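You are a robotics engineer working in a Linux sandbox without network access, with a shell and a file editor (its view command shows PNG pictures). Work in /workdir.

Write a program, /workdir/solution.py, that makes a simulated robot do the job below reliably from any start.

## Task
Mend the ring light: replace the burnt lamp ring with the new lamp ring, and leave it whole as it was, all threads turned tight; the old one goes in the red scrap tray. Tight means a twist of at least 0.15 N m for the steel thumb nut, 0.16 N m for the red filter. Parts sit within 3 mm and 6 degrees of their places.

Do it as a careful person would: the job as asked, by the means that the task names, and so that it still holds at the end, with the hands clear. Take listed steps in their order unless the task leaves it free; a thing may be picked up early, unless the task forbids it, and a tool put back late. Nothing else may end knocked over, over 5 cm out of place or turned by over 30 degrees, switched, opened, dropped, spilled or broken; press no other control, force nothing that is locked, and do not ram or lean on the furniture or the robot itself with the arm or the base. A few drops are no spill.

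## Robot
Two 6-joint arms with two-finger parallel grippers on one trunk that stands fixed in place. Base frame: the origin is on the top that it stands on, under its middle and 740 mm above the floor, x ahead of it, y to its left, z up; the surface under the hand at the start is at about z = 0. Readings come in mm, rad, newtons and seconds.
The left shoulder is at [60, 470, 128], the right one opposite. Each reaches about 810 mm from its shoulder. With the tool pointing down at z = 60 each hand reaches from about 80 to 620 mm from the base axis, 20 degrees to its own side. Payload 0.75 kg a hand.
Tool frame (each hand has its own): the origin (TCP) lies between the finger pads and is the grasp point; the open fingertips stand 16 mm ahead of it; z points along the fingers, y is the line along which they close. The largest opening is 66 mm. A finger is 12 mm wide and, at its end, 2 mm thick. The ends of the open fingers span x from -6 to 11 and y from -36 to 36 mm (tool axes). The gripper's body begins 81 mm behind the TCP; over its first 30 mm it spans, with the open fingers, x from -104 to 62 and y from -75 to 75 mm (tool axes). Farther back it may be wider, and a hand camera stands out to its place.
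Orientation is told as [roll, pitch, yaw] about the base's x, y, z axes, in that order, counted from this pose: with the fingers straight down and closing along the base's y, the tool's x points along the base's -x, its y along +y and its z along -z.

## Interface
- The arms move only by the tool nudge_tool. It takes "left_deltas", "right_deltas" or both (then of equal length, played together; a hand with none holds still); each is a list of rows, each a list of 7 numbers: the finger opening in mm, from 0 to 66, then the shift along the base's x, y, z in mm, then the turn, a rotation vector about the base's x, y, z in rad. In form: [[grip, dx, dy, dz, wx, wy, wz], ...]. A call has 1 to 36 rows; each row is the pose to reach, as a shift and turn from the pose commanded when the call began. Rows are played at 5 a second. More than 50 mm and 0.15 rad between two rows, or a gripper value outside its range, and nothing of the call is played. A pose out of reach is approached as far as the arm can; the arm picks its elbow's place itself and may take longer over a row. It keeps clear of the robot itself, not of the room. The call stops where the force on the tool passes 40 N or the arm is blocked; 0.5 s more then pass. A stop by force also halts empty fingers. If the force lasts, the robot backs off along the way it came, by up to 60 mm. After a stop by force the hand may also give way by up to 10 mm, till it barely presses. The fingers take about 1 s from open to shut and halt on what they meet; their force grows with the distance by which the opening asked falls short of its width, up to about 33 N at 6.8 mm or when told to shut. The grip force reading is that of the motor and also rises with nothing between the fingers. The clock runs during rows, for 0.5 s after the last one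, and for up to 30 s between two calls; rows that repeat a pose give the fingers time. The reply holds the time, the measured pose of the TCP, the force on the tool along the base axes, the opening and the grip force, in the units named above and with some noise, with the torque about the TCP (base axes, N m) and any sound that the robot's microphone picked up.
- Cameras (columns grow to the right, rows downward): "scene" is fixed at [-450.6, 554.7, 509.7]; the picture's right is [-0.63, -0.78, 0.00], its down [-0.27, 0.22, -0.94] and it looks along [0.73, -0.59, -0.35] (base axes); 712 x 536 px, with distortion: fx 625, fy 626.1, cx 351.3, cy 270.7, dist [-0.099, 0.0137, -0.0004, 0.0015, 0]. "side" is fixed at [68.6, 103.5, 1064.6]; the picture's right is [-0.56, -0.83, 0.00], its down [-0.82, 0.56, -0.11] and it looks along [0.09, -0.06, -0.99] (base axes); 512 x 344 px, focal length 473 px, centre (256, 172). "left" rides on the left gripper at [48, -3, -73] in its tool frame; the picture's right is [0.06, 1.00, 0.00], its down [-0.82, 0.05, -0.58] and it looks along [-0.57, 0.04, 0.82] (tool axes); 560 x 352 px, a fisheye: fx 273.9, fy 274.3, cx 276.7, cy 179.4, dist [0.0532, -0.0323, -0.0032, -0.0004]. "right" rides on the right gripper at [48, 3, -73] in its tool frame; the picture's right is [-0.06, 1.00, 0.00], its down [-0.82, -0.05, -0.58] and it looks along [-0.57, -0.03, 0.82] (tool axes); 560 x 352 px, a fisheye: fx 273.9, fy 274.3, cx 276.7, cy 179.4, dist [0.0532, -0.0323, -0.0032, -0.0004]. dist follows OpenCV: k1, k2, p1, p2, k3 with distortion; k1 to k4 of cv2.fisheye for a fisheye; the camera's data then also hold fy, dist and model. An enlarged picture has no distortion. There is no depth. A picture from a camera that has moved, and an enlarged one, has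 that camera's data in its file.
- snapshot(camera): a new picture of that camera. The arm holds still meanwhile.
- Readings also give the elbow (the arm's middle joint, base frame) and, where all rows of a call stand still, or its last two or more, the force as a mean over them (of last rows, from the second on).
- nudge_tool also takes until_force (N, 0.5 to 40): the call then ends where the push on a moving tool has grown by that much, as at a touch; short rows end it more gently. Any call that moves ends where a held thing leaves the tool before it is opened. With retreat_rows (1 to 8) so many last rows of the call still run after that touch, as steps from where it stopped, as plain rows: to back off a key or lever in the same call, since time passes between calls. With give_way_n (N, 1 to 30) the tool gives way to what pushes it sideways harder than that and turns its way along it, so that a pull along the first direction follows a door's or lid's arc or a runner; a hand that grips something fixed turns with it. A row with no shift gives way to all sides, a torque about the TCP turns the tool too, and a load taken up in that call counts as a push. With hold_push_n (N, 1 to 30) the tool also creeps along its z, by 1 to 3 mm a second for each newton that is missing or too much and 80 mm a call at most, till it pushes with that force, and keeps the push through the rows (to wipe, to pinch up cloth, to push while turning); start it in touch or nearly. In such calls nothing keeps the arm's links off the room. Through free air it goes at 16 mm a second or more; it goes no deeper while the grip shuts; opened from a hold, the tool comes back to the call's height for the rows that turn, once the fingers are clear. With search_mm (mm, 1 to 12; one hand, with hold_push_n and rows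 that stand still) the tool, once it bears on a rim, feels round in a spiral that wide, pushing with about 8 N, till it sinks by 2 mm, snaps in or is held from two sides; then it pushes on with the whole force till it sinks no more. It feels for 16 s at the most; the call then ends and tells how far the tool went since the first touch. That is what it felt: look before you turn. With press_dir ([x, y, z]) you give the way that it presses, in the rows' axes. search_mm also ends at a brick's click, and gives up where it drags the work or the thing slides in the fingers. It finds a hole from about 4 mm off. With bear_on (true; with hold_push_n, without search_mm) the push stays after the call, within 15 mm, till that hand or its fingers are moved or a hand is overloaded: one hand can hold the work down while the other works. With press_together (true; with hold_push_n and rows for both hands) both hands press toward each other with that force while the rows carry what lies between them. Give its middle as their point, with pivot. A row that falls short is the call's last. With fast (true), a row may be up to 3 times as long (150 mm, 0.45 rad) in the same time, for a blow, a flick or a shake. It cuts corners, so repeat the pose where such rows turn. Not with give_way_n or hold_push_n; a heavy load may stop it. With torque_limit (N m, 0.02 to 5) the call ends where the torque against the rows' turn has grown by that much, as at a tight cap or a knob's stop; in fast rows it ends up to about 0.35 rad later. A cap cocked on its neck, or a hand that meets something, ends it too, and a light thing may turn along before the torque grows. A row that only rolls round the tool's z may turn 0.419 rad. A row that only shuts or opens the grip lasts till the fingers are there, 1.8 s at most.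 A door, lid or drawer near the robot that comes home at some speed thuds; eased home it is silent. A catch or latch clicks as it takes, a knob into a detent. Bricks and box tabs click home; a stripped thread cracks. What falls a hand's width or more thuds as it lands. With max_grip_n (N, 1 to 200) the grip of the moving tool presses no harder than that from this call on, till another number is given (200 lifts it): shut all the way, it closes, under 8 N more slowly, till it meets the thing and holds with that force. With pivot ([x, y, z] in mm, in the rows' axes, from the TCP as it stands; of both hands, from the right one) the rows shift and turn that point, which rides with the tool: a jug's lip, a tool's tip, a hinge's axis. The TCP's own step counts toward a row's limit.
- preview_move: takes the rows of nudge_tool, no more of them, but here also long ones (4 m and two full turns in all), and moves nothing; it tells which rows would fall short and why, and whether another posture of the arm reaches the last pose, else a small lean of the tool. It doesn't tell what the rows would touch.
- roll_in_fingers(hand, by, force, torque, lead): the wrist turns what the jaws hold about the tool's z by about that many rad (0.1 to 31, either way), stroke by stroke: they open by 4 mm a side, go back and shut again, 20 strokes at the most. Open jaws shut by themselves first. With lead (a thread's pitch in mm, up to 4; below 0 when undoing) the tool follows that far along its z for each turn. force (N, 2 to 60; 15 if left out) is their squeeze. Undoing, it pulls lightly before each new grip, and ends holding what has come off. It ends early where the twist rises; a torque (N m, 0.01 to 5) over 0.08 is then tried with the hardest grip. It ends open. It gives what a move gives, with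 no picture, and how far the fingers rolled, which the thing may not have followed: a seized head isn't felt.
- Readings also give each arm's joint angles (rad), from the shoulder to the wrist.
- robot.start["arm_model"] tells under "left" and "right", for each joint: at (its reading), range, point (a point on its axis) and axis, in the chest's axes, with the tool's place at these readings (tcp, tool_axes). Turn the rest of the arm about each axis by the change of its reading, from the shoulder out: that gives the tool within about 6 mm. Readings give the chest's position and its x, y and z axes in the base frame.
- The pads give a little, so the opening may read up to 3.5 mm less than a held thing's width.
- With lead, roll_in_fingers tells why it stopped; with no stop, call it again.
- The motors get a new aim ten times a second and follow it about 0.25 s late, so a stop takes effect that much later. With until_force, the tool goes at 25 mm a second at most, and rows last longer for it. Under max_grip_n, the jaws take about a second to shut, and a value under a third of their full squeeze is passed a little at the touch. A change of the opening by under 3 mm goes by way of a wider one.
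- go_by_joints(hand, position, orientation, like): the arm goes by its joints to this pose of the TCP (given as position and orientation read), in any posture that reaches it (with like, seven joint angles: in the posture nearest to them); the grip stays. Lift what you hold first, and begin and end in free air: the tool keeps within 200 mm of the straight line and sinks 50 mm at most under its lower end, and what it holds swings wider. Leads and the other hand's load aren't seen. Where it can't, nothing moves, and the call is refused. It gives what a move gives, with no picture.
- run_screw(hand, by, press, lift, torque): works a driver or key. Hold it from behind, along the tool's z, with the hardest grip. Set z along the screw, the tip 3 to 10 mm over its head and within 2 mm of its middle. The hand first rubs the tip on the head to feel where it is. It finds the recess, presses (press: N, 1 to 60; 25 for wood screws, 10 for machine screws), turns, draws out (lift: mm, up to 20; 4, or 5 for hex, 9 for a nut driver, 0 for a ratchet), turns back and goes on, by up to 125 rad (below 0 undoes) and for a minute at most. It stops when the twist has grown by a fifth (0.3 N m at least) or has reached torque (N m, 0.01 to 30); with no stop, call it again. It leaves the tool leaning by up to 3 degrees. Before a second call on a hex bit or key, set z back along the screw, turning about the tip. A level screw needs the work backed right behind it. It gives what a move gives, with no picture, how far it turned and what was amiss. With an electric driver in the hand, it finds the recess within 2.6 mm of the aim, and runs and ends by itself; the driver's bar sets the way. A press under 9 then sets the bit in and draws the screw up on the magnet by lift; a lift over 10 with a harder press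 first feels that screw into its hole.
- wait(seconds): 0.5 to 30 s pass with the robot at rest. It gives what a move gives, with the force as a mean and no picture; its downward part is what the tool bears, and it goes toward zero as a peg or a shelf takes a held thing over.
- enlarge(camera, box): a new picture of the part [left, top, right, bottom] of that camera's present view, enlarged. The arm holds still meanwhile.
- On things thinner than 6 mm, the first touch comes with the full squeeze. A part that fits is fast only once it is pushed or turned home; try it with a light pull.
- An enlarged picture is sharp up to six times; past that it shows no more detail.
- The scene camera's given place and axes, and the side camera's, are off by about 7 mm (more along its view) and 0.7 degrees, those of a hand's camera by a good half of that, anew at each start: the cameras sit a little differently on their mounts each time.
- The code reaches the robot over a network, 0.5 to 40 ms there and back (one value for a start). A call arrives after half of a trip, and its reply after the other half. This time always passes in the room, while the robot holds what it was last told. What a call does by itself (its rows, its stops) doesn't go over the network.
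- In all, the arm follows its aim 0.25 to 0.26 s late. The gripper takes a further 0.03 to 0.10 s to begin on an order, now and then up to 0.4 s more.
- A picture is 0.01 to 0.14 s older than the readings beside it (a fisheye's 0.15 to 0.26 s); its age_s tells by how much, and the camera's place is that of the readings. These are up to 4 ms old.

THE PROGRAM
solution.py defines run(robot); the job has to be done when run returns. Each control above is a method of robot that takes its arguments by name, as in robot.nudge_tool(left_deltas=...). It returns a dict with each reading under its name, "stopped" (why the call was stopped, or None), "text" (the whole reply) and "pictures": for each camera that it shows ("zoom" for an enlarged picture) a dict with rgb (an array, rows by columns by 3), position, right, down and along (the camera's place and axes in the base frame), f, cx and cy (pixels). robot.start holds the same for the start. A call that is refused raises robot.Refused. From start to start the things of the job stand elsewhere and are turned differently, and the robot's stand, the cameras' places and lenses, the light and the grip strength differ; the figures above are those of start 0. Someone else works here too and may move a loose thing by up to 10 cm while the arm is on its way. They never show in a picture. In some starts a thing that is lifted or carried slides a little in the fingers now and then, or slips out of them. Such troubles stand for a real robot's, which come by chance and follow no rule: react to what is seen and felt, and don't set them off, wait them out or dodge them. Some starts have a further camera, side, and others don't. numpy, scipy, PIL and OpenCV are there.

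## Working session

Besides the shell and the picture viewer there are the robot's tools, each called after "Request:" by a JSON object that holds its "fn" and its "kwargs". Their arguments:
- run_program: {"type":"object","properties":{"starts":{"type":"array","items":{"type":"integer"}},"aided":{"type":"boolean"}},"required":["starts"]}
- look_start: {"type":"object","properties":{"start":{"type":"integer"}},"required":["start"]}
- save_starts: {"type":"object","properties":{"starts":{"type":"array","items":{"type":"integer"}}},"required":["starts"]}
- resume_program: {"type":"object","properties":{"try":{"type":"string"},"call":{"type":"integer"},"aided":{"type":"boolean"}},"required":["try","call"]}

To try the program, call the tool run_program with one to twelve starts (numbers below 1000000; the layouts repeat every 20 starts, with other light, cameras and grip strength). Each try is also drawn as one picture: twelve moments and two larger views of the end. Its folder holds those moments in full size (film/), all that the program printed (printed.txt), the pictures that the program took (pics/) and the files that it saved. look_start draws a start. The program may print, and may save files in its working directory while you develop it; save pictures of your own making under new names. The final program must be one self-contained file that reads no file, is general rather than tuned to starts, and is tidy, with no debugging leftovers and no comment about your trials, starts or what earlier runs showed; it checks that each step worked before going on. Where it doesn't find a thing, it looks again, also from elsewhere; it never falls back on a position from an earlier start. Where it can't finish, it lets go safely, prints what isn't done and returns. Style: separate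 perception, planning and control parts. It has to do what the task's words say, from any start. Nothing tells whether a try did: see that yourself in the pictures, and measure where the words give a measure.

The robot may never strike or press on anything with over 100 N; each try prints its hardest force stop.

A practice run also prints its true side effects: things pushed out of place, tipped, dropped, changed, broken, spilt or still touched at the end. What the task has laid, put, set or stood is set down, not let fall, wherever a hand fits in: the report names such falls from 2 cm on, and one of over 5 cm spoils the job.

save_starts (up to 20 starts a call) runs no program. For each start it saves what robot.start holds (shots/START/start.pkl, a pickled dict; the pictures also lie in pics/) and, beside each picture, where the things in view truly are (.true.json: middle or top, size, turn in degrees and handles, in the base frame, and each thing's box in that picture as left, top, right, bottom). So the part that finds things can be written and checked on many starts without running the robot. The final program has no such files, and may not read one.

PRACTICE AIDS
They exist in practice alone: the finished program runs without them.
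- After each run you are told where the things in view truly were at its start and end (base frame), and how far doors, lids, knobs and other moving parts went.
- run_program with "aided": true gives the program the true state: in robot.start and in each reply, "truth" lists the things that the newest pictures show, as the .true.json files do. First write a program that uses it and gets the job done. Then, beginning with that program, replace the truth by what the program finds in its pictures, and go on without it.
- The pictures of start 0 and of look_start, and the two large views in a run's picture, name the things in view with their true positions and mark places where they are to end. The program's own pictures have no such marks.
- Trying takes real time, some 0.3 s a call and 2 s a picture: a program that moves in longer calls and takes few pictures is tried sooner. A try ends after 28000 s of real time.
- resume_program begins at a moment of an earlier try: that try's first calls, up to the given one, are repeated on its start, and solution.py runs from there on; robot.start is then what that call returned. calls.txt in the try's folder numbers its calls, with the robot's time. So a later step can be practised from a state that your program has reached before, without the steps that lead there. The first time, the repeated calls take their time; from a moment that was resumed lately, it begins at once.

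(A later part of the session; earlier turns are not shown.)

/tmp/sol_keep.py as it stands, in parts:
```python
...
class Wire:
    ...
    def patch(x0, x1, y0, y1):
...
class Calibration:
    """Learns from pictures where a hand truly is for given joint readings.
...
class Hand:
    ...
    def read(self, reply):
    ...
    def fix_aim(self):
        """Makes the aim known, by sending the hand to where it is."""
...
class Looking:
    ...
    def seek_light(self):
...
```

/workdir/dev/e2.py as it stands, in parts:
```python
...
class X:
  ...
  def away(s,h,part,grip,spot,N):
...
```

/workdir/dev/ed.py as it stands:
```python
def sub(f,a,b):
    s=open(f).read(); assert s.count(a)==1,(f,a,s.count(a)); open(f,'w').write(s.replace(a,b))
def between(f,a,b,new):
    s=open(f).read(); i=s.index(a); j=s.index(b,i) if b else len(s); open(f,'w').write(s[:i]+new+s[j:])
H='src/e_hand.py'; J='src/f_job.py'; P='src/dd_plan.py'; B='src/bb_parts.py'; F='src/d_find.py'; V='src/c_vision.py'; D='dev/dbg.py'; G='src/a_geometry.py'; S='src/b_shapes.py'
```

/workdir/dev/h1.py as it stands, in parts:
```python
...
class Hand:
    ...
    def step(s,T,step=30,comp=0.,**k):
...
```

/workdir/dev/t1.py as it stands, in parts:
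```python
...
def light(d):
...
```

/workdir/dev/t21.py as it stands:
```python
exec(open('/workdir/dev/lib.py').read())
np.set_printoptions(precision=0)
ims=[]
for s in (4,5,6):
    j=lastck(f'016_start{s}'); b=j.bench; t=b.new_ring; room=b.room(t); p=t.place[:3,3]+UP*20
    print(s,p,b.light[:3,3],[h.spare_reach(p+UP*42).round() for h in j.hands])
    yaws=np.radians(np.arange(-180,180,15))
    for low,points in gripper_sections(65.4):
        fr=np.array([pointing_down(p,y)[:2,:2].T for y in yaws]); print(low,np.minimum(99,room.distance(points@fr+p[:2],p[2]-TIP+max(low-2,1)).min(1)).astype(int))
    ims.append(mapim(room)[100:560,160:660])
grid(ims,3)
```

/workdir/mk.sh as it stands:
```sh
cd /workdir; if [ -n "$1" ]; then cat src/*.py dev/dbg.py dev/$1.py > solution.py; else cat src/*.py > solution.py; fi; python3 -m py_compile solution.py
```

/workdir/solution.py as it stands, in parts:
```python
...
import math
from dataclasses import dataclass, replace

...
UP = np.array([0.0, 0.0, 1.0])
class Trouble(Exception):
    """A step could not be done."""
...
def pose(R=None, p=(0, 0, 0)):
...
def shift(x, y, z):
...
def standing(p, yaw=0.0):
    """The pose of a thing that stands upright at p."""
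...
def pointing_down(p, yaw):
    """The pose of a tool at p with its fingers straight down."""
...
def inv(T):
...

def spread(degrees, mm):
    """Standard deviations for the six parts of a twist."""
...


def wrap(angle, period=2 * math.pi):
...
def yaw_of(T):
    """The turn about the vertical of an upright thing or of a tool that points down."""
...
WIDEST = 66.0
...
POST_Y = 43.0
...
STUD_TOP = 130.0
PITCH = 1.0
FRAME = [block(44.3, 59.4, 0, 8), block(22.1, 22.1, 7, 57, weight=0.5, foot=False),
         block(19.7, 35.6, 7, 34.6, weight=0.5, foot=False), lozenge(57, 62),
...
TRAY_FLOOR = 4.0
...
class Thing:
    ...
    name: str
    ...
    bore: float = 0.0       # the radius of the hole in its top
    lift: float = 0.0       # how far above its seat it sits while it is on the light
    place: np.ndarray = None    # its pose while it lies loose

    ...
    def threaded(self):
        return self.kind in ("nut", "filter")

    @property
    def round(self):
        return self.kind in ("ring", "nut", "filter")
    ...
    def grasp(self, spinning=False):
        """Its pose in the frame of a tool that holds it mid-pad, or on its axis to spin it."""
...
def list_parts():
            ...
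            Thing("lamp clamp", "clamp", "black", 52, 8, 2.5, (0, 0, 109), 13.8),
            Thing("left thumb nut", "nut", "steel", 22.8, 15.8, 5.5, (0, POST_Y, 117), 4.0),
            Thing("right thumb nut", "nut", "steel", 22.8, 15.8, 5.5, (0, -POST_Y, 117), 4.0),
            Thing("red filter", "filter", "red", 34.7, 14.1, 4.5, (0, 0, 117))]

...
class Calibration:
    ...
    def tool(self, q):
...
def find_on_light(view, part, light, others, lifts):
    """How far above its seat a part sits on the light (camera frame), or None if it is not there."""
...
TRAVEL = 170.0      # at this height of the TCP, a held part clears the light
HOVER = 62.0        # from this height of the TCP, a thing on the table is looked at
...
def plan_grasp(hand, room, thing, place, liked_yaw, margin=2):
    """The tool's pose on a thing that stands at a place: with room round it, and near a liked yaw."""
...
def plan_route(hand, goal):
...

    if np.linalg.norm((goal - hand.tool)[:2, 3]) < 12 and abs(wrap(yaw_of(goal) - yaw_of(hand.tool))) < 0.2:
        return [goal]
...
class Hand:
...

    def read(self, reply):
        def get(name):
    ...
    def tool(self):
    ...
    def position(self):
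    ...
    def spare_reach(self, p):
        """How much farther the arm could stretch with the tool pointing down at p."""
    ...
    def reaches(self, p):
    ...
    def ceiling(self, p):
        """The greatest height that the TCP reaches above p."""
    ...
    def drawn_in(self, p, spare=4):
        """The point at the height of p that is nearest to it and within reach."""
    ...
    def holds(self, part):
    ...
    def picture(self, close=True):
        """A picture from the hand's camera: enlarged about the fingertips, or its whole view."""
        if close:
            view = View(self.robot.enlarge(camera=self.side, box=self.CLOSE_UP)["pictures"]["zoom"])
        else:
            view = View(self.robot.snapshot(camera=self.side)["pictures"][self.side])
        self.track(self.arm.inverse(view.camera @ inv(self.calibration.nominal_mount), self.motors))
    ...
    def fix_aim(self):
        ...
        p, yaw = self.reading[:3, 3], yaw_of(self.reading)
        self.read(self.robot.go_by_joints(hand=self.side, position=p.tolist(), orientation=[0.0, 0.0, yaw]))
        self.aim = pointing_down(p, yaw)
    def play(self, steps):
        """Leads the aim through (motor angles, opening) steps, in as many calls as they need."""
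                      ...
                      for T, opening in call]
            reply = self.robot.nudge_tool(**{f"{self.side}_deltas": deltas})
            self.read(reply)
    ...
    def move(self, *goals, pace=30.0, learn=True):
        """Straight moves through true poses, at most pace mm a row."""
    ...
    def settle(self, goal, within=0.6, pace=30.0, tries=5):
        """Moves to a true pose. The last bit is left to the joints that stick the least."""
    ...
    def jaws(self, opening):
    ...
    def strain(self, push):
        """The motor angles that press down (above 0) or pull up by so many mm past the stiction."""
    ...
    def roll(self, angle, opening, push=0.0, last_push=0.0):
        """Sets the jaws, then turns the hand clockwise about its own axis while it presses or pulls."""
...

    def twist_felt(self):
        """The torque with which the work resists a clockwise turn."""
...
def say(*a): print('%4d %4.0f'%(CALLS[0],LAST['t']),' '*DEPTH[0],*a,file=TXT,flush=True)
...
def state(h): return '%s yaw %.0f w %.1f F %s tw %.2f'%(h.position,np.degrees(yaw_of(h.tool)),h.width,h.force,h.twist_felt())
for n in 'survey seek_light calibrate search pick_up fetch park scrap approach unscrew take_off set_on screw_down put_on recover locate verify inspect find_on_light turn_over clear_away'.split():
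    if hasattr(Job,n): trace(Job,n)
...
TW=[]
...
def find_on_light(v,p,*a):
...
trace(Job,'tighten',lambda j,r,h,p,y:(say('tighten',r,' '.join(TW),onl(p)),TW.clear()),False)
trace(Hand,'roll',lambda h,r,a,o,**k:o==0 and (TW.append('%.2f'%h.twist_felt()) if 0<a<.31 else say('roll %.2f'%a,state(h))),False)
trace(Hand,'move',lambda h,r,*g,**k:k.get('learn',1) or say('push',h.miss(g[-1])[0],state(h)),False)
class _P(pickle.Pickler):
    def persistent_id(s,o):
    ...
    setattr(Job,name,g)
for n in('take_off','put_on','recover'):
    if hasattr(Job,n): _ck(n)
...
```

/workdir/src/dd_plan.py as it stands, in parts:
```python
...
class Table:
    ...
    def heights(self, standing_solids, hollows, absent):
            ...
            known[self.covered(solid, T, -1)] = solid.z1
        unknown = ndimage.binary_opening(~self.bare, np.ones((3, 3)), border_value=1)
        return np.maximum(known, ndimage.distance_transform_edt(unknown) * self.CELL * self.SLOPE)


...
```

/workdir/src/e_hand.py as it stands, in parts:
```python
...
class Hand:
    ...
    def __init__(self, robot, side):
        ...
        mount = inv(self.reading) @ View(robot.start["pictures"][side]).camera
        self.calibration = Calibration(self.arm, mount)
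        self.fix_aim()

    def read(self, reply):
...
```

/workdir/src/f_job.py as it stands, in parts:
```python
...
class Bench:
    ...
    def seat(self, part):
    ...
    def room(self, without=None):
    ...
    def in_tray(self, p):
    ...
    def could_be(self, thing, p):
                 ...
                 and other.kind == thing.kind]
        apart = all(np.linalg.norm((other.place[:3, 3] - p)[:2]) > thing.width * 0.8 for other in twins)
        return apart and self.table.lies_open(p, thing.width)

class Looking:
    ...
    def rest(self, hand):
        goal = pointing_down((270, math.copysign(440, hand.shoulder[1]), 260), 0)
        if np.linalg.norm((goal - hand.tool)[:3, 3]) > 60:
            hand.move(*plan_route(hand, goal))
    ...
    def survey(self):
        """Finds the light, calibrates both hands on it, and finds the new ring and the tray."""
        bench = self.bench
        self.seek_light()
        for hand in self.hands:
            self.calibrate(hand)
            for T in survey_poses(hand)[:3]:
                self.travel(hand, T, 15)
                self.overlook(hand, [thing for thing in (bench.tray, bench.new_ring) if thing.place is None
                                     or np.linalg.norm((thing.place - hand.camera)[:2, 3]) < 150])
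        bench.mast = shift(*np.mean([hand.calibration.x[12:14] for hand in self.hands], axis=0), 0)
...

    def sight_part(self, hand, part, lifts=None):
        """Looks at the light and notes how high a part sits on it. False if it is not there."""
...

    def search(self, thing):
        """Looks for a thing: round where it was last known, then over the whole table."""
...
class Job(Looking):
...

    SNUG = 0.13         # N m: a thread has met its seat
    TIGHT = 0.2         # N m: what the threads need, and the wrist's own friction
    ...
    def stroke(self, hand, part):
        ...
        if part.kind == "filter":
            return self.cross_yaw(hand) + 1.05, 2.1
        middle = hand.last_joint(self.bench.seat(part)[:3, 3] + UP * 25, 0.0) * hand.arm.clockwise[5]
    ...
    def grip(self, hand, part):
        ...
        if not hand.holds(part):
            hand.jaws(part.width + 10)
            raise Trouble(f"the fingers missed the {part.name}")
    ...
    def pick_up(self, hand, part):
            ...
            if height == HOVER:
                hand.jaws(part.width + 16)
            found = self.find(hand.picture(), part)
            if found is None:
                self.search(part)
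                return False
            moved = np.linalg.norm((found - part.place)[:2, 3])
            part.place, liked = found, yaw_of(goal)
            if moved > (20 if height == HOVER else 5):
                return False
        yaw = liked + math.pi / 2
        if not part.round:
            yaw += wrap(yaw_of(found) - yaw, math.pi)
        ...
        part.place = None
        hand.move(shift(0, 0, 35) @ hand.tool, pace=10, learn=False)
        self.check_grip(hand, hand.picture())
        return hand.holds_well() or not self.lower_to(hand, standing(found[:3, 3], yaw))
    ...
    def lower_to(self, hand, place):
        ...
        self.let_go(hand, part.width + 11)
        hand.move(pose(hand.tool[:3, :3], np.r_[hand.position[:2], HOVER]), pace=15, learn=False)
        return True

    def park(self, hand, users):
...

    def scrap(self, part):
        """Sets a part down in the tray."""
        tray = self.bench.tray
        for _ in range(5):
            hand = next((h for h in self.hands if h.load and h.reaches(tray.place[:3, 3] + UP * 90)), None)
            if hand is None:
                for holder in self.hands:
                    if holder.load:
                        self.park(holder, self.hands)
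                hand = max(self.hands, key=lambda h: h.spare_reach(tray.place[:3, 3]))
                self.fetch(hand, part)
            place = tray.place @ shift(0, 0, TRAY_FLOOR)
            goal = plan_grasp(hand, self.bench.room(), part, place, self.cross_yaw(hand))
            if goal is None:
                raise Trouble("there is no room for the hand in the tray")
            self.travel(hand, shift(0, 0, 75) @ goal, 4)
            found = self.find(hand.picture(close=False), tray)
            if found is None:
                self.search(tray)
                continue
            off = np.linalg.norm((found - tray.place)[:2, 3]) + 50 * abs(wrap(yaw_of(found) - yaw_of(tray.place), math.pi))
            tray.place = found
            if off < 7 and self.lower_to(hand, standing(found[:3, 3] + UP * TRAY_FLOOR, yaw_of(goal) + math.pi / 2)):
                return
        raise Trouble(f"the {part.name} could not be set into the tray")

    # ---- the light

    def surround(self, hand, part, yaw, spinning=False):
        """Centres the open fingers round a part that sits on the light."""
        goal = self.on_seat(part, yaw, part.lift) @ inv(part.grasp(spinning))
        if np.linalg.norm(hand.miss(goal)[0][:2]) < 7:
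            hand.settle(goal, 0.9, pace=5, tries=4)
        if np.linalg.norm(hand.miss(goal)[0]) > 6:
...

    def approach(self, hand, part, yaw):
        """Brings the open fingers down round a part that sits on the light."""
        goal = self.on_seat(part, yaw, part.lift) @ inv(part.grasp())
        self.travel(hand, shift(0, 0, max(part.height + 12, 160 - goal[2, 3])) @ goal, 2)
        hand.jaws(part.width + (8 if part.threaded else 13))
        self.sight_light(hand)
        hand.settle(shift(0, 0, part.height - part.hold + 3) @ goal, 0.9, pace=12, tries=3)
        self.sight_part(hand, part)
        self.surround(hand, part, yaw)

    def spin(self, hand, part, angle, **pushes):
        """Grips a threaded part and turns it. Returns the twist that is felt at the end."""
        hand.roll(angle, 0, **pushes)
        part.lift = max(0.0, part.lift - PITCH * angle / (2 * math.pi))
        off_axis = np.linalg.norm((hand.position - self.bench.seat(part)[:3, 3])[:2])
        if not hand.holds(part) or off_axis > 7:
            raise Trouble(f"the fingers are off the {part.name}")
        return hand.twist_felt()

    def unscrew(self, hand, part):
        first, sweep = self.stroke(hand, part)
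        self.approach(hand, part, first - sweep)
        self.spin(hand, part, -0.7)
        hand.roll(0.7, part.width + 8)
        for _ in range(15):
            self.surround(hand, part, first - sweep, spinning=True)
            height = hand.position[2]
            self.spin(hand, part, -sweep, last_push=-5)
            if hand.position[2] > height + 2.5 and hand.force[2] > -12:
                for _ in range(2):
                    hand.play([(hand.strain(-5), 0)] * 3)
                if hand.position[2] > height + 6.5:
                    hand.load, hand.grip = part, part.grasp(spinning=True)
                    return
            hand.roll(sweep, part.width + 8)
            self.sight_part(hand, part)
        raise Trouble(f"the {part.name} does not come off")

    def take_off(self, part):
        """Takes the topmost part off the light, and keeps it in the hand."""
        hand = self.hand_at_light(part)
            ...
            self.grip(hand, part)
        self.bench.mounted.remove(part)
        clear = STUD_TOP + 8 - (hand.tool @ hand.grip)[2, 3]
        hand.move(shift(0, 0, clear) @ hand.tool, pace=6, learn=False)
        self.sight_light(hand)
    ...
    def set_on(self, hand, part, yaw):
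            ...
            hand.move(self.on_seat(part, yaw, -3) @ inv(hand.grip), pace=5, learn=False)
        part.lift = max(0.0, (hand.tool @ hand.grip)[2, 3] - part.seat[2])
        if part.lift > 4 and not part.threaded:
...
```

```bash
cd /workdir; grep -n "sections.append" src/*.py; head -12 src/bb_parts.py; tail -5 src/b_shapes.py; cat runs/01[3-6]*/log.txt | grep " lift " | grep -v "nut\|filter" | awk '{$1="";$2=""; print}' | sort | cut -c1-70 | column -c 200
```

```text
src/bb_parts.py:9:    sections.append((95, patch(-37, 37, 0, 77) + patch(30, 64, 0, 30) + patch(-104, -30, 0, 50)))
src/bb_parts.py:10:    sections.append((125, patch(-104, 80, 0, 77)))
def gripper_sections(opening):
    """Points that fill the gripper's cross-sections, each with its height above the fingertips."""
    def patch(x0, x1, y0, y1):
        xs, ys = (np.linspace(a, b, 2 + int((b - a) / 8)) for a, b in ((x0, x1), (y0, y1)))
        return [(x, side * y) for x in xs for y in ys for side in (1, -1)]

    sections = [(low, patch(-2.5 - 0.36 * high, 9 + 0.27 * high, opening / 2, opening / 2 + min(2 + 0.43 * high, 30)))
                for low, high in ((0, 14), (14, 30), (30, 60), (60, 97))]
    sections.append((95, patch(-37, 37, 0, 77) + patch(30, 64, 0, 30) + patch(-104, -30, 0, 50)))
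    sections.append((125, patch(-104, 80, 0, 77)))
    return [(low, np.array(points)) for low, points in sections]

        corners = [(x, side * (width / 2 + y), z) for z, xs, ys in levels for x in xs for y in ys]
        hulls.append(np.unique(ConvexHull(corners).equations.round(6), axis=0))
    return hulls

bash: column: command not found
```

```bash
cd /workdir; python3 - <<'E'
exec(open('dev/ed.py').read())
sub(B,'''    sections.append((95, patch(-37, 37, 0, 77) + patch(30, 64, 0, 30) + patch(-104, -30, 0, 50)))
    sections.append((125, patch(-104, 80, 0, 77)))
''','''    sections.append((84, patch(30, 64, 0, 30)))
    sections.append((95, patch(-37, 37, 0, 77) + patch(-104, -30, 0, 50)))
    sections.append((128, patch(-104, 80, 0, 77)))
''')
E
python3 dev/t21.py; cat runs/01[3-6]*/log.txt | grep " lift " | grep -v "nut\|filter" | awk '{print $4,$6,$7}' | sort | tr '\n' ';'
```

```text
4 [333. 151.  20.] [256.  79.   0.] [np.float64(163.0), np.float64(-86.0)]
0 [22 26 26 28 22 13  4 -1 -1 -1 -1  7 19 26 28 25 16  7 -1 -1 -1 -1  4 13]
14 [36 48 57 47 36 23 18 17 17 15 17 24 33 44 51 43 30 21 17 15 17 17 19 26]
30 [25 37 45 34 24 10  2  1  5  2  4 11 22 36 45 34 24 10  2  2  5  2  4 11]
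60 [10 24 35 21 13 -1 -1  1  5 -1 -1  1 13 26 35 26 13 -1 -1  1  2 -1 -1 -1]
84 [99 99 99 97 87 79 66 56 45 36 25 10  7 10  9  4 15 22 34 49 58 68 81 90]
95 [-1 -1 -1 -1 -1 -1 -1 -1 -1 -1  7  7 28 37 36 30 17  1 -1 -1 -1 -1  6 -1]
128 [99 99 99 99 99 99 99 99 99 99 99 99 99 99 99 99 99 99 99 99 99 99 99 99]
5 [307. -31.  20.] [263.  88.   0.] [np.float64(26.0), np.float64(102.0)]
0 [21 19 20 22 28 35 43 48 38 29 23 19 19 20 19 25 34 41 49 52 44 33 24 22]
14 [26 23 24 21 28 37 49 58 60 51 40 30 24 24 25 23 31 40 52 61 64 55 45 32]
30 [ 6 10 11  6 13 25 40 49 54 43 33 20  6 11 11  9 13 28 40 52 54 44 33 20]
60 [ 4  9  9  5  4 16 31 40 44 32 22 10  4  7  9  5  1 13 28 37 42 30 21  6]
84 [75 66 55 43 36 20  6 11 14 10 10 25 37 46 58 67 79 91 97 99 99 99 96 87]
95 [-1  1  1 -1  1 17 31 39 41 36 28 14 -1  1  1 -1  1  1 -1 -1 -1 -1 -1  4]
128 [99 99 99 99 99 99 99 99 99 99 99 99 99 99 99 99 99 99 99 99 99 99 99 99]
6 [176.  27.  20.] [256.  94.   0.] [np.float64(113.0), np.float64(93.0)]
0 [22 31 29 22 13  4 -1 -1 -1  1  7 16 28 37 34 26 17 10  1 -1 -1 -1  4 13]
14 [37 46 51 41 30 20 15 17 18 18 21 29 40 49 53 45 32 24 18 18 20 17 18 26]
30 [28 38 40 33 22  6  2  4  6  2  5 13 28 39 45 34 22  9  2  4  6  2  5 13]
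60 [16 28 34 21 10 -1 -1  1  2 -1 -1  1 16 26 30 21  9 -1 -1  1  4 -1 -1  1]
84 [10 13 10  7 20 22 34 48 60 66 58 58 61 61 55 62 71 77 66 55 47 36 24  9]
95 [22 19 10 20 15  1 -1 -1 -1 -1  5 -1 -1 -1 -1 -1 -1 -1 -1 -1 -1 -1  7 10]
128 [46 43 29 22 41 64 73 70 54 43 45 61 70 67 53 41 45 63 73 70 54 30 22 36]
burnt ring 0.00;burnt ring 0.07;burnt ring 0.13;burnt ring 0.20;burnt ring 0.31;burnt ring 0.33;diffuser 0.38 [(93.0,;diffuser 0.81 [(93.0,;diffuser 0.82 [(93.0,;diffuser 0.94 [(93.0,;diffuser 0.96 [(93.0,;diffuser 1.05 [(93.0,;diffuser 1.30 [(93.0,;diffuser 1.94 [(93.0,;diffuser 2.29 [(93.0,;lamp 0.03 [(113.0,;lamp 0.04 [(113.0,;lamp 0.05 [(113.0,;lamp 0.07 [(113.0,;lamp 0.09 [(113.0,;lamp 0.11 [(113.0,;lamp 0.14 [(113.0,;lamp 0.71 [(113.0,;lamp 1.58 [(113.0,;new ring 0.53;new ring 0.71;new ring 1.08;polariser 0.24 [(103.0,;polariser 0.26 [(103.0,;polariser 0.30 [(103.0,;polariser 0.31 [(103.0,;polariser 0.32 [(103.0,;polariser 0.32 [(103.0,;polariser 0.36 [(103.0,;polariser 0.99 [(103.0,;polariser 1.41 [(103.0,;polariser 1.47 [(103.0,;polariser 2.17 [(103.0,;reflector 0.00 [(82.0,;reflector 0.00 [(82.0,;reflector 0.00 [(82.0,;reflector 0.00 [(82.0,;reflector 0.00 [(82.0,;reflector 0.00 [(82.0,;reflector 0.21 [(82.0,;reflector 0.91 [(82.0,;reflector 1.25 [(82.0,;
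```

View /workdir/v/a.png

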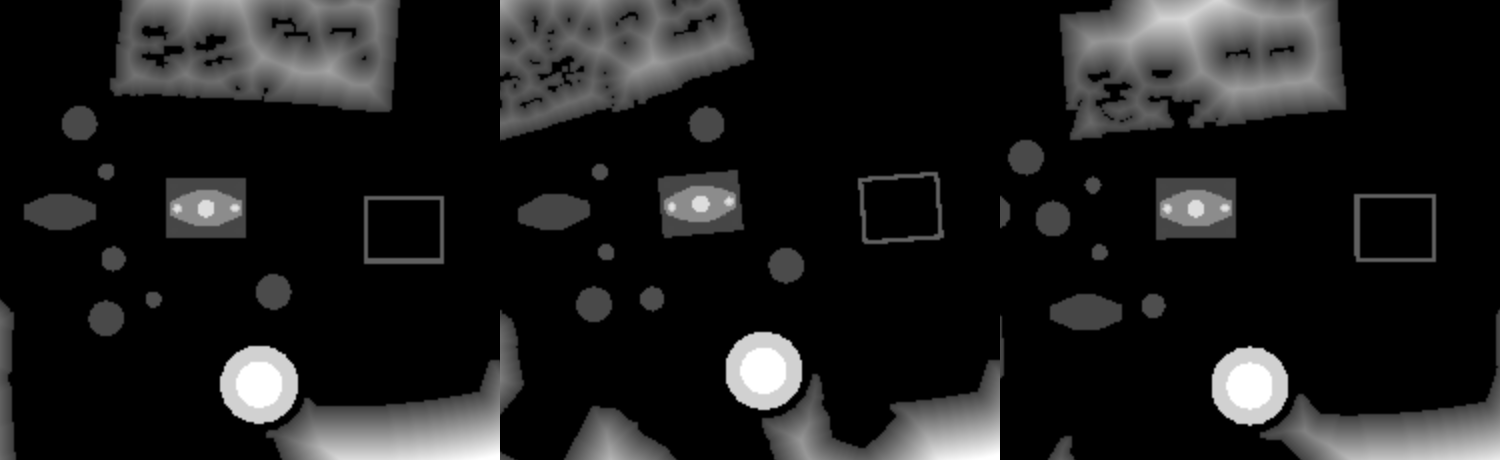

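```bash
cd /workdir; python3 - <<'E'
exec(open('dev/ed.py').read())
sub(P,'''        unknown = ndimage.binary_opening(~self.bare, np.ones((3, 3)), border_value=1)
        return np.maximum(known, ndimage.distance_transform_edt(unknown) * self.CELL * self.SLOPE)
''','''        bare = ~ndimage.binary_opening(~self.bare, np.ones((3, 3)), border_value=1)
        patches = ndimage.label(ndimage.binary_opening(bare, np.ones((6, 6))))[0]
        unknown = (patches == 0) | (np.bincount(patches.ravel())[patches] < 600)
        return np.maximum(known, ndimage.distance_transform_edt(unknown) * self.CELL * self.SLOPE)
''')
E
python3 dev/t21.py | grep -v "^0\|^14\|^30"
```

```text
4 [333. 151.  20.] [256.  79.   0.] [np.float64(163.0), np.float64(-86.0)]
60 [10 24 35 21 13 -1 -1  1  5 -1 -1  1 13 26 35 26 13 -1 -1  1  2 -1 -1 -1]
84 [84 79 81 87 87 79 66 56 45 36 25 10  7 10  9  4 15 22 34 49 58 68 79 82]
95 [-1 -1 -1 -1 -1 -1 -1 -1 -1 -1  7  7 28 37 36 30 17  1 -1 -1 -1 -1  6 -1]
128 [91 77 67 70 88 99 94 70 56 47 62 72 67 55 48 66 88 99 94 76 70 69 85 96]
5 [307. -31.  20.] [263.  88.   0.] [np.float64(26.0), np.float64(102.0)]
60 [ 4  9  9  5  4 16 31 40 44 32 22 10  4  7  9  5  1 13 28 37 42 30 21  6]
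84 [75 66 55 43 36 20  6 11 14 10 10 25 37 46 58 67 79 91 97 99 99 99 96 87]
95 [-1  1  1 -1  1 17 31 39 41 36 28 14 -1  1  1 -1  1  1 -1 -1 -1 -1 -1  4]
128 [99 99 99 99 99 99 99 99 99 99 99 99 99 99 99 99 99 99 99 99 99 99 99 99]
6 [176.  27.  20.] [256.  94.   0.] [np.float64(113.0), np.float64(93.0)]
60 [16 28 34 21 10 -1 -1  1  2 -1 -1  1 16 26 30 21  9 -1 -1  1  4 -1 -1  1]
84 [10 13 10  7 20 22 34 48 60 66 58 58 61 61 55 62 71 77 66 55 47 36 24  9]
95 [22 19 10 20 15  1 -1 -1 -1 -1  5 -1 -1 -1 -1 -1 -1 -1 -1 -1 -1 -1  7 10]
128 [46 43 29 22 41 64 73 70 54 43 45 61 70 67 53 41 45 63 73 70 54 30 22 36]
```

View /workdir/v/a.png

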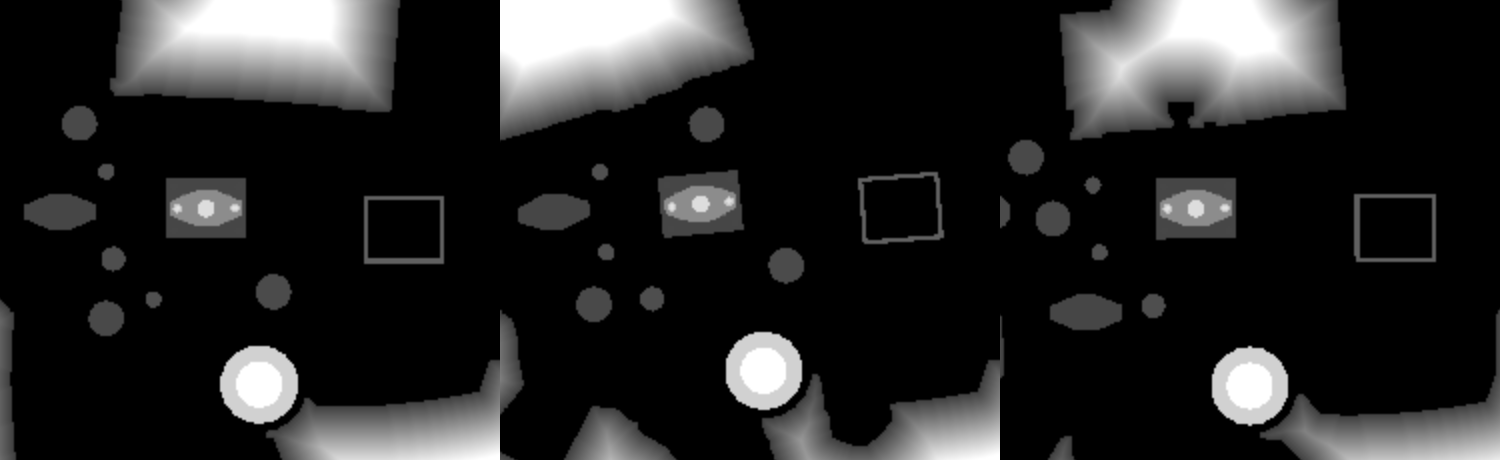

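```bash
cd /workdir; python3 - <<'E'
exec(open('dev/ed.py').read())
sub(B,'''    lift: float = 0.0       # how far''','''    thread: float = 0.0     # the lift at which its thread begins
    lift: float = 0.0       # how far''')
sub(B,'''        return self.kind in ("nut", "filter")

    @property
    def round''','''        return self.thread > 0

    @property
    def round''')
sub(B,'(0, POST_Y, 117), 4.0)','(0, POST_Y, 117), 4.0, 6.1)')
sub(B,'(0, -POST_Y, 117), 4.0)','(0, -POST_Y, 117), 4.0, 6.1)')
sub(B,'(0, 0, 117))]','(0, 0, 117), 0.0, 2.0)]')
sub(B,'PITCH = 1.0\n','LEAD = 1.0 / (2 * math.pi)      # the threads\' advance for each radian\n')

sub(H,'''    def read(self, reply):''','''    def call(self, control, **arguments):
        try:
            return getattr(self.robot, control)(**arguments)
        except self.robot.Refused as refusal:
            raise Trouble(f"the robot refused: {refusal}") from None

    def read(self, reply):''')
sub(H,'self.robot.enlarge(camera=self.side, box=self.CLOSE_UP)','self.call("enlarge", camera=self.side, box=self.CLOSE_UP)')
sub(H,'self.robot.snapshot(camera=self.side)','self.call("snapshot", camera=self.side)')
sub(H,'self.robot.go_by_joints(hand','self.call("go_by_joints", hand')
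sub(H,'self.robot.nudge_tool(**','self.call("nudge_tool", **')
sub(H,'''    def twist_felt(self):''','''    def pulls_free(self, height):
        """Goes on pulling at what is gripped. True if it follows, well above where the hand was."""
        for _ in range(4):
            if self.force[2] < -10 or self.position[2] > height + 7:
                break
            self.play([(self.strain(-5), 0)] * 3)
        return self.position[2] > height + 7

    def rise(self, height):
        self.move(pose(self.tool[:3, :3], np.r_[self.position[:2], height]), pace=12, learn=False)

    def twist_felt(self):''')

between(J,'    def sight_part(','    def search(','''    def sight_part(self, hand, part, lifts):
        """Looks for a part on the light, near these lifts. Returns its lift, or None."""
        others = [other for other in self.bench.mounted if other is not part]
        view = self.sight_light(hand)
        return find_on_light(view, part, inv(view.camera) @ self.bench.light, others, lifts)

    def sight_loose(self, hand, part):
        """Looks for a loose part under the fingers, and elsewhere if it is not there."""
        found = self.find(hand.picture(), part)
        if found is None:
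            self.search(part)
        else:
            part.place = found
        return found is not None

''')
sub(J,'''    SNUG = 0.13 ''','''    GAP = 14.0          # the open fingers are this much wider than a part
    SNUG = 0.13 ''')
sub(J,'self.cross_yaw(hand) + 1.05, 2.1','self.cross_yaw(hand) + 0.8, 1.6')
sub(J,'''            found = self.find(hand.picture(), part)
            if found is None:
                self.search(part)
                return False
            moved = np.linalg.norm((found - part.place)[:2, 3])
            part.place, liked = found, yaw_of(goal)
            if moved > (20 if height == HOVER else 5):
                return False
        yaw = liked + math.pi / 2
''','''            before, liked = part.place, yaw_of(goal)
            if not self.sight_loose(hand, part) or apart(part.place, before) > (20 if height == HOVER else 5):
                return False
        found, yaw = part.place, liked + math.pi / 2
''')
sub(J,'hand.jaws(part.width + 16)','hand.jaws(part.width + self.GAP)')
sub(J,'hand.jaws(part.width + 10)','hand.jaws(part.width + self.GAP)')
sub(J,'''        hand.move(shift(0, 0, 35) @ hand.tool, pace=10, learn=False)
''','''        hand.rise(hand.position[2] + 35)
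''')
sub(J,'''        hand.move(pose(hand.tool[:3, :3], np.r_[hand.position[:2], HOVER]), pace=15, learn=False)
        return True
''','''        hand.rise(HOVER)
        self.sight_loose(hand, part)
        return True
''')
sub(G,'''def spread(''','''def apart(A, B):
    """The distance between two poses, seen from above."""
    return np.linalg.norm((A - B)[:2, 3])


def spread(''')
between(J,'    def scrap(','    # ---- the light','''    def scrap(self, part):
        """Sets a part down in the tray."""
        tray = self.bench.tray
        for _ in range(5):
            if part.place is not None and self.bench.in_tray(part.place[:3, 3]):
                return
            if tray.place is None:
                self.search(tray)
            hand = next((h for h in self.hands if h.load and h.reaches(tray.place[:3, 3] + UP * 90)), None)
            if hand is None:
                self.empty_hands(self.hands)
                hand = max(self.hands, key=lambda h: h.spare_reach(tray.place[:3, 3]))
                self.fetch(hand, part)
            before = tray.place
            goal = plan_grasp(hand, self.bench.room(), part, before @ shift(0, 0, TRAY_FLOOR), self.cross_yaw(hand))
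            if goal is None:
                raise Trouble("there is no room for the hand in the tray")
            self.travel(hand, shift(0, 0, 75) @ goal, 4)
            found = self.find(hand.picture(close=False), tray)
            if found is None:
                self.search(tray)
                continue
            tray.place = found
            if apart(found, before) + 50 * abs(wrap(yaw_of(found) - yaw_of(before), math.pi)) < 7:
                self.lower_to(hand, standing(found[:3, 3] + UP * TRAY_FLOOR, yaw_of(goal) + math.pi / 2))
        raise Trouble(f"the {part.name} could not be set into the tray")

    def empty_hands(self, users=None):
        for hand in self.hands:
            if hand.load:
                self.park(hand, users or [hand])

''')
between(J,'    def approach(','    def take_off(','''    def approach(self, hand, part, yaw):
        """Brings the open fingers down round a part that sits on the light."""
        goal = self.on_seat(part, yaw, part.lift) @ inv(part.grasp())
        self.travel(hand, shift(0, 0, max(part.height + 12, 160 - goal[2, 3])) @ goal, 2)
        hand.jaws(part.width + self.GAP)
        self.sight_light(hand)
        hand.settle(shift(0, 0, part.height - part.hold + 3) @ goal, 0.9, pace=12, tries=3)
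        self.sight_light(hand)
        self.surround(hand, part, yaw)

    def spin(self, hand, part, angle, **pushes):
        """Grips a threaded part and turns it clockwise. Returns the twist that is felt at the end."""
        part.lift = np.clip(part.lift - LEAD * angle, 0, part.thread)
        hand.roll(angle, 0, **pushes)
        if not hand.holds(part) or apart(hand.tool, self.bench.seat(part)) > 7:
            raise Trouble(f"the fingers are off the {part.name}")
        return hand.twist_felt()

    def wind_back(self, hand, part, angle):
        """Opens the fingers and turns them round a threaded part without touching it."""
        if apart(hand.tool, self.bench.seat(part)) > 4:
            hand.jaws(part.width + self.GAP)
            self.surround(hand, part, yaw_of(hand.tool), spinning=True)
        hand.roll(angle, part.width + self.GAP)

    def unscrew(self, hand, part):
        """Loosens a part and turns it off its thread. Near the thread's end it goes by short steps."""
        first, sweep = self.stroke(hand, part)
        self.approach(hand, part, first - sweep)
        loose = False
        for _ in range(18):
            turned, stroke = 0.0, sweep if loose else 0.7
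            while turned < stroke - 0.25:
                angle = min(max((part.thread - part.lift) / LEAD + 0.6, 0.8), stroke - turned)
                height, turned = hand.position[2], turned + angle
                loose = self.spin(hand, part, -angle, last_push=-5) > -self.SNUG or loose
                if hand.pulls_free(height):
                    hand.load, hand.grip = part, part.grasp(spinning=True)
                    return
            self.wind_back(hand, part, turned)
            self.surround(hand, part, first - sweep, spinning=loose)
        raise Trouble(f"the {part.name} does not come off")

''')
between(J,'        part.lift = max(0.0, (hand.tool @ hand.grip)','',r'''            if (hand.tool @ hand.grip)[2, 3] > part.seat[2] + 4:
                raise Trouble(f"the {part.name} sticks")
        self.let_go(hand, part.width + self.GAP)
        part.lift = part.thread
        self.bench.mounted.append(part)

    def screw_down(self, hand, part):
        """Runs a part down its thread and tightens it. Near the seat it goes by short steps.

        False if it finds no seat, or gets tight too soon.
        """
        first, sweep = self.stroke(hand, part)
        for _ in range(int((part.lift / LEAD + 12) / sweep) + 3):
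            self.surround(hand, part, first, spinning=True)
            turned, snug = 0.0, False
            while turned < sweep - 0.25 and not snug:
                angle = min(max((part.lift - 0.25) / LEAD, 0.3), sweep - turned)
                twist = self.spin(hand, part, angle, push=1.5, last_push=1.5 * (part.lift > 1))
                turned, snug = turned + angle, twist > (self.SNUG if part.lift < 0.25 else self.TIGHT)
            self.wind_back(hand, part, -turned)
            if snug and self.tighten(hand, part, first):
                return part.lift < 0.5
        return False

    def tighten(self, hand, part, yaw):
        """Turns a part on in short bouts, as hard as the fingers can. False if it runs freely."""
        firm = 0
        for _ in range(6):
            self.surround(hand, part, yaw)
            twists = [self.spin(hand, part, 0.1) for _ in range(6)]
            hand.roll(-0.6, part.width + self.GAP)
            twist = np.mean(sorted(twists)[-2:])
            firm += twist > self.TIGHT
            if firm == 2 or twist < 0.1:
                break
        return firm == 2

    # ---- the steps of the job

    def dismantle(self, part):
        if part in self.bench.mounted:
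            self.take_off(part)
        self.empty_hands()

    def discard(self, part):
        if part in self.bench.mounted:
            self.take_off(part)
        self.scrap(part)

    def put_on(self, part):
        hand = self.hand_at_light(part)
        yaw = self.stroke(hand, part)[0] if part.threaded else self.cross_yaw(hand)
        if part in self.bench.mounted:
            self.approach(hand, part, yaw)
        else:
            self.fetch(hand, part)
            self.set_on(hand, part, yaw)
        fast = not part.threaded or self.screw_down(hand, part)
        hand.rise(hand.position[2] + 22)
        lift = self.sight_part(hand, part, [part.lift])
        if lift is None:
            raise Trouble(f"the {part.name} is not seen on the light")
        part.lift = lift
        if not fast or lift > (1.6 if part.threaded else 3.5):
            self.take_off(part)
            raise Trouble(f"the {part.name} did not go home")
        part.lift = 0.0

    # ---- the whole job

    def clear_hands(self):
        """Lifts the hands straight up, with what they still hold."""
        for hand in self.hands:
            if hand.load and not hand.holds(hand.load):
                hand.load = None
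            if not hand.load and hand.opening < hand.width + 1:
                hand.jaws(max(hand.width + 10, hand.opening))
            if hand.position[2] < TRAVEL - 15:
                hand.rise(min(TRAVEL, hand.ceiling(hand.position)))

    def locate(self, part):
        """Looks for a part that was lost sight of: on top of the light, and then on the table."""
        hand, mounted = self.hand_at_light(part), self.bench.mounted
        was_on = part in mounted
        above = hand.drawn_in(np.r_[self.bench.seat(part)[:2, 3], TRAVEL])
        self.bench.mounted = [other for other in mounted if other is not part]
        self.travel(hand, pointing_down(above, self.cross_yaw(hand)), 4)
        hand.jaws(WIDEST)
        lift = self.sight_part(hand, part, np.arange(0, part.entry + 3, 3.0))
        if lift is None:
            return self.search(part)
        self.bench.mounted.append(part)
        if not part.threaded:
            part.lift = lift if lift > 3 else 0.0
        elif not was_on:
            part.lift = part.thread

    def attempt(self, step, *parts):
        """Does a step, and takes it up again from what is found if something goes amiss."""
        for tries in range(6):
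            try:
                if tries:
                    self.clear_hands()
                    for part in parts:
                        if part.place is None and all(hand.load is not part for hand in self.hands):
                            self.locate(part)
                return step(*parts)
            except Trouble as trouble:
                print(f"Amiss: {trouble}.")
        raise Trouble("this step failed again and again")

    def withdraw(self):
        """Sets down what is still held, and takes both hands away."""
        self.empty_hands()
        for hand in self.hands:
            self.rest(hand)

    def steps(self):
        burnt, *kept = self.bench.parts
        return ([("find the light, the new ring and the tray", self.survey)]
                + [(f"take off the {part.name}", self.dismantle, part) for part in reversed(kept)]
                + [(f"put the {burnt.name} in the tray", self.discard, burnt)]
                + [(f"put on the {part.name}", self.put_on, part) for part in (self.bench.new_ring, *kept)])

    def mend(self):
        """Does the steps in their order, and returns those that are not done."""
        steps = self.steps()
        with suppress(Trouble):
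            while steps:
                self.attempt(*steps[0][1:])
                steps.pop(0)
        with suppress(Trouble):
            self.attempt(self.withdraw)
        return [step[0] for step in steps]


def run(robot):
    left = Job(robot).mend()
    print(f"Not done: {'; '.join(left)}." if left else "The ring light is mended.")
''')
sub(G,'from dataclasses','from contextlib import suppress\nfrom dataclasses')
sub(J,'''        if np.linalg.norm((goal - hand.tool)[:3, 3]) > 60:''','''        if apart(goal, hand.tool) > 60:''')
sub(J,'''np.linalg.norm((thing.place - hand.camera)[:2, 3]) < 150''','''apart(thing.place, hand.camera) < 150''')
sub(J,'''        apart = all(np.linalg.norm((other.place[:3, 3] - p)[:2]) > thing.width * 0.8 for other in twins)
        return apart and''','''        alone = all(apart(other.place, shift(*p)) > thing.width * 0.8 for other in twins)
        return alone and''')
sub(P,'np.linalg.norm((goal - hand.tool)[:2, 3]) < 12','apart(goal, hand.tool) < 12')
sub(D,"for n in('take_off','put_on','recover'):","for n in('dismantle','discard','put_on','clear_hands'):")
sub(D,"put_on recover locate","put_on clear_hands locate")
sub(D,"if 0<a<.31 else say('roll %.2f'%a,state(h))),False)","if 0<a<.31 else say('roll %.2f'%a,state(h))),False)\ntrace(Job,'wind_back',lambda j,r,h,p,a:(say('back %.1f'%apart(h.tool,j.bench.seat(p)),'count %.2f'%p.lift,' '.join(TW)),TW.clear()),False)\ntrace(Hand,'pulls_free',lambda h,r,z:(r or h.force[2]>-11) and say('pull',r,'%.1f'%(h.position[2]-z),h.force),False)")
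E
grep -n "PITCH" src/*.py; sed -n '/def set_on/,/def screw_down/p' src/f_job.py; sh mk.sh full; python3 -m pyflakes solution.py 2>&1 | head
```

```text
    def set_on(self, hand, part, yaw):
        """Lowers the held part onto its seat, or onto the start of its thread, and lets go."""
        self.lead_in(hand, part, yaw)
        if not part.threaded:
            hand.move(self.on_seat(part, yaw, -3) @ inv(hand.grip), pace=5, learn=False)
            if (hand.tool @ hand.grip)[2, 3] > part.seat[2] + 4:
                raise Trouble(f"the {part.name} sticks")
        self.let_go(hand, part.width + self.GAP)
        part.lift = part.thread
        self.bench.mounted.append(part)

    def screw_down(self, hand, part):
python3.13: No module named pyflakes
```

```bash
cd /workdir; python3 - <<'E'
exec(open('dev/ed.py').read())
sub(J,'''            if not hand.load and hand.opening < hand.width + 1:
                hand.jaws(max(hand.width + 10, hand.opening))
''','''            if not hand.load and hand.opening == 0:
                hand.jaws(hand.width + self.GAP)
''')
between(J,'    def locate(','    def attempt(','''    def locate(self, part):
        """Looks for a part that was lost sight of: on top of the light, and then on the table."""
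        bench, hand = self.bench, self.hand_at_light(part)
        bench.mounted = [other for other in bench.mounted if other is not part]
        above = hand.drawn_in(np.r_[bench.seat(part)[:2, 3], TRAVEL])
        self.travel(hand, pointing_down(above, self.cross_yaw(hand)), 4)
        hand.jaws(WIDEST)
        lift = self.sight_part(hand, part, np.arange(0, part.entry + 3, 3.0))
        if lift is None:
            self.search(part)
            return
        bench.mounted.append(part)
        if not part.threaded:
            part.lift = lift if lift > 3 else 0.0

''')
sub(J,'''        self.bench.mounted.remove(part)
        clear =''','''        self.bench.mounted.remove(part)
        part.lift = part.thread
        clear =''')
sub(J,'''        part.lift = part.thread
        self.bench.mounted.append(part)''','''        part.lift = part.thread
        self.bench.mounted.append(part)''')
sub(J,'''takes both hands away."""
''','''takes both hands away."""
        self.clear_hands()
''')
sub(H,'''        self.calibration = Calibration(self.arm, mount)
        self.fix_aim()
''','''        self.calibration, self.aim = Calibration(self.arm, mount), self.reading
''')
sub(J,'''        bench = self.bench
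        self.seek_light()
''','''        bench = self.bench
        for hand in self.hands:
            hand.fix_aim()
        self.seek_light()
''')
sub(D,"for n in('dismantle','discard','put_on','clear_hands'):","for n in('dismantle','discard','put_on','locate'):")
E
sh mk.sh full
```

```text
(no output)
```

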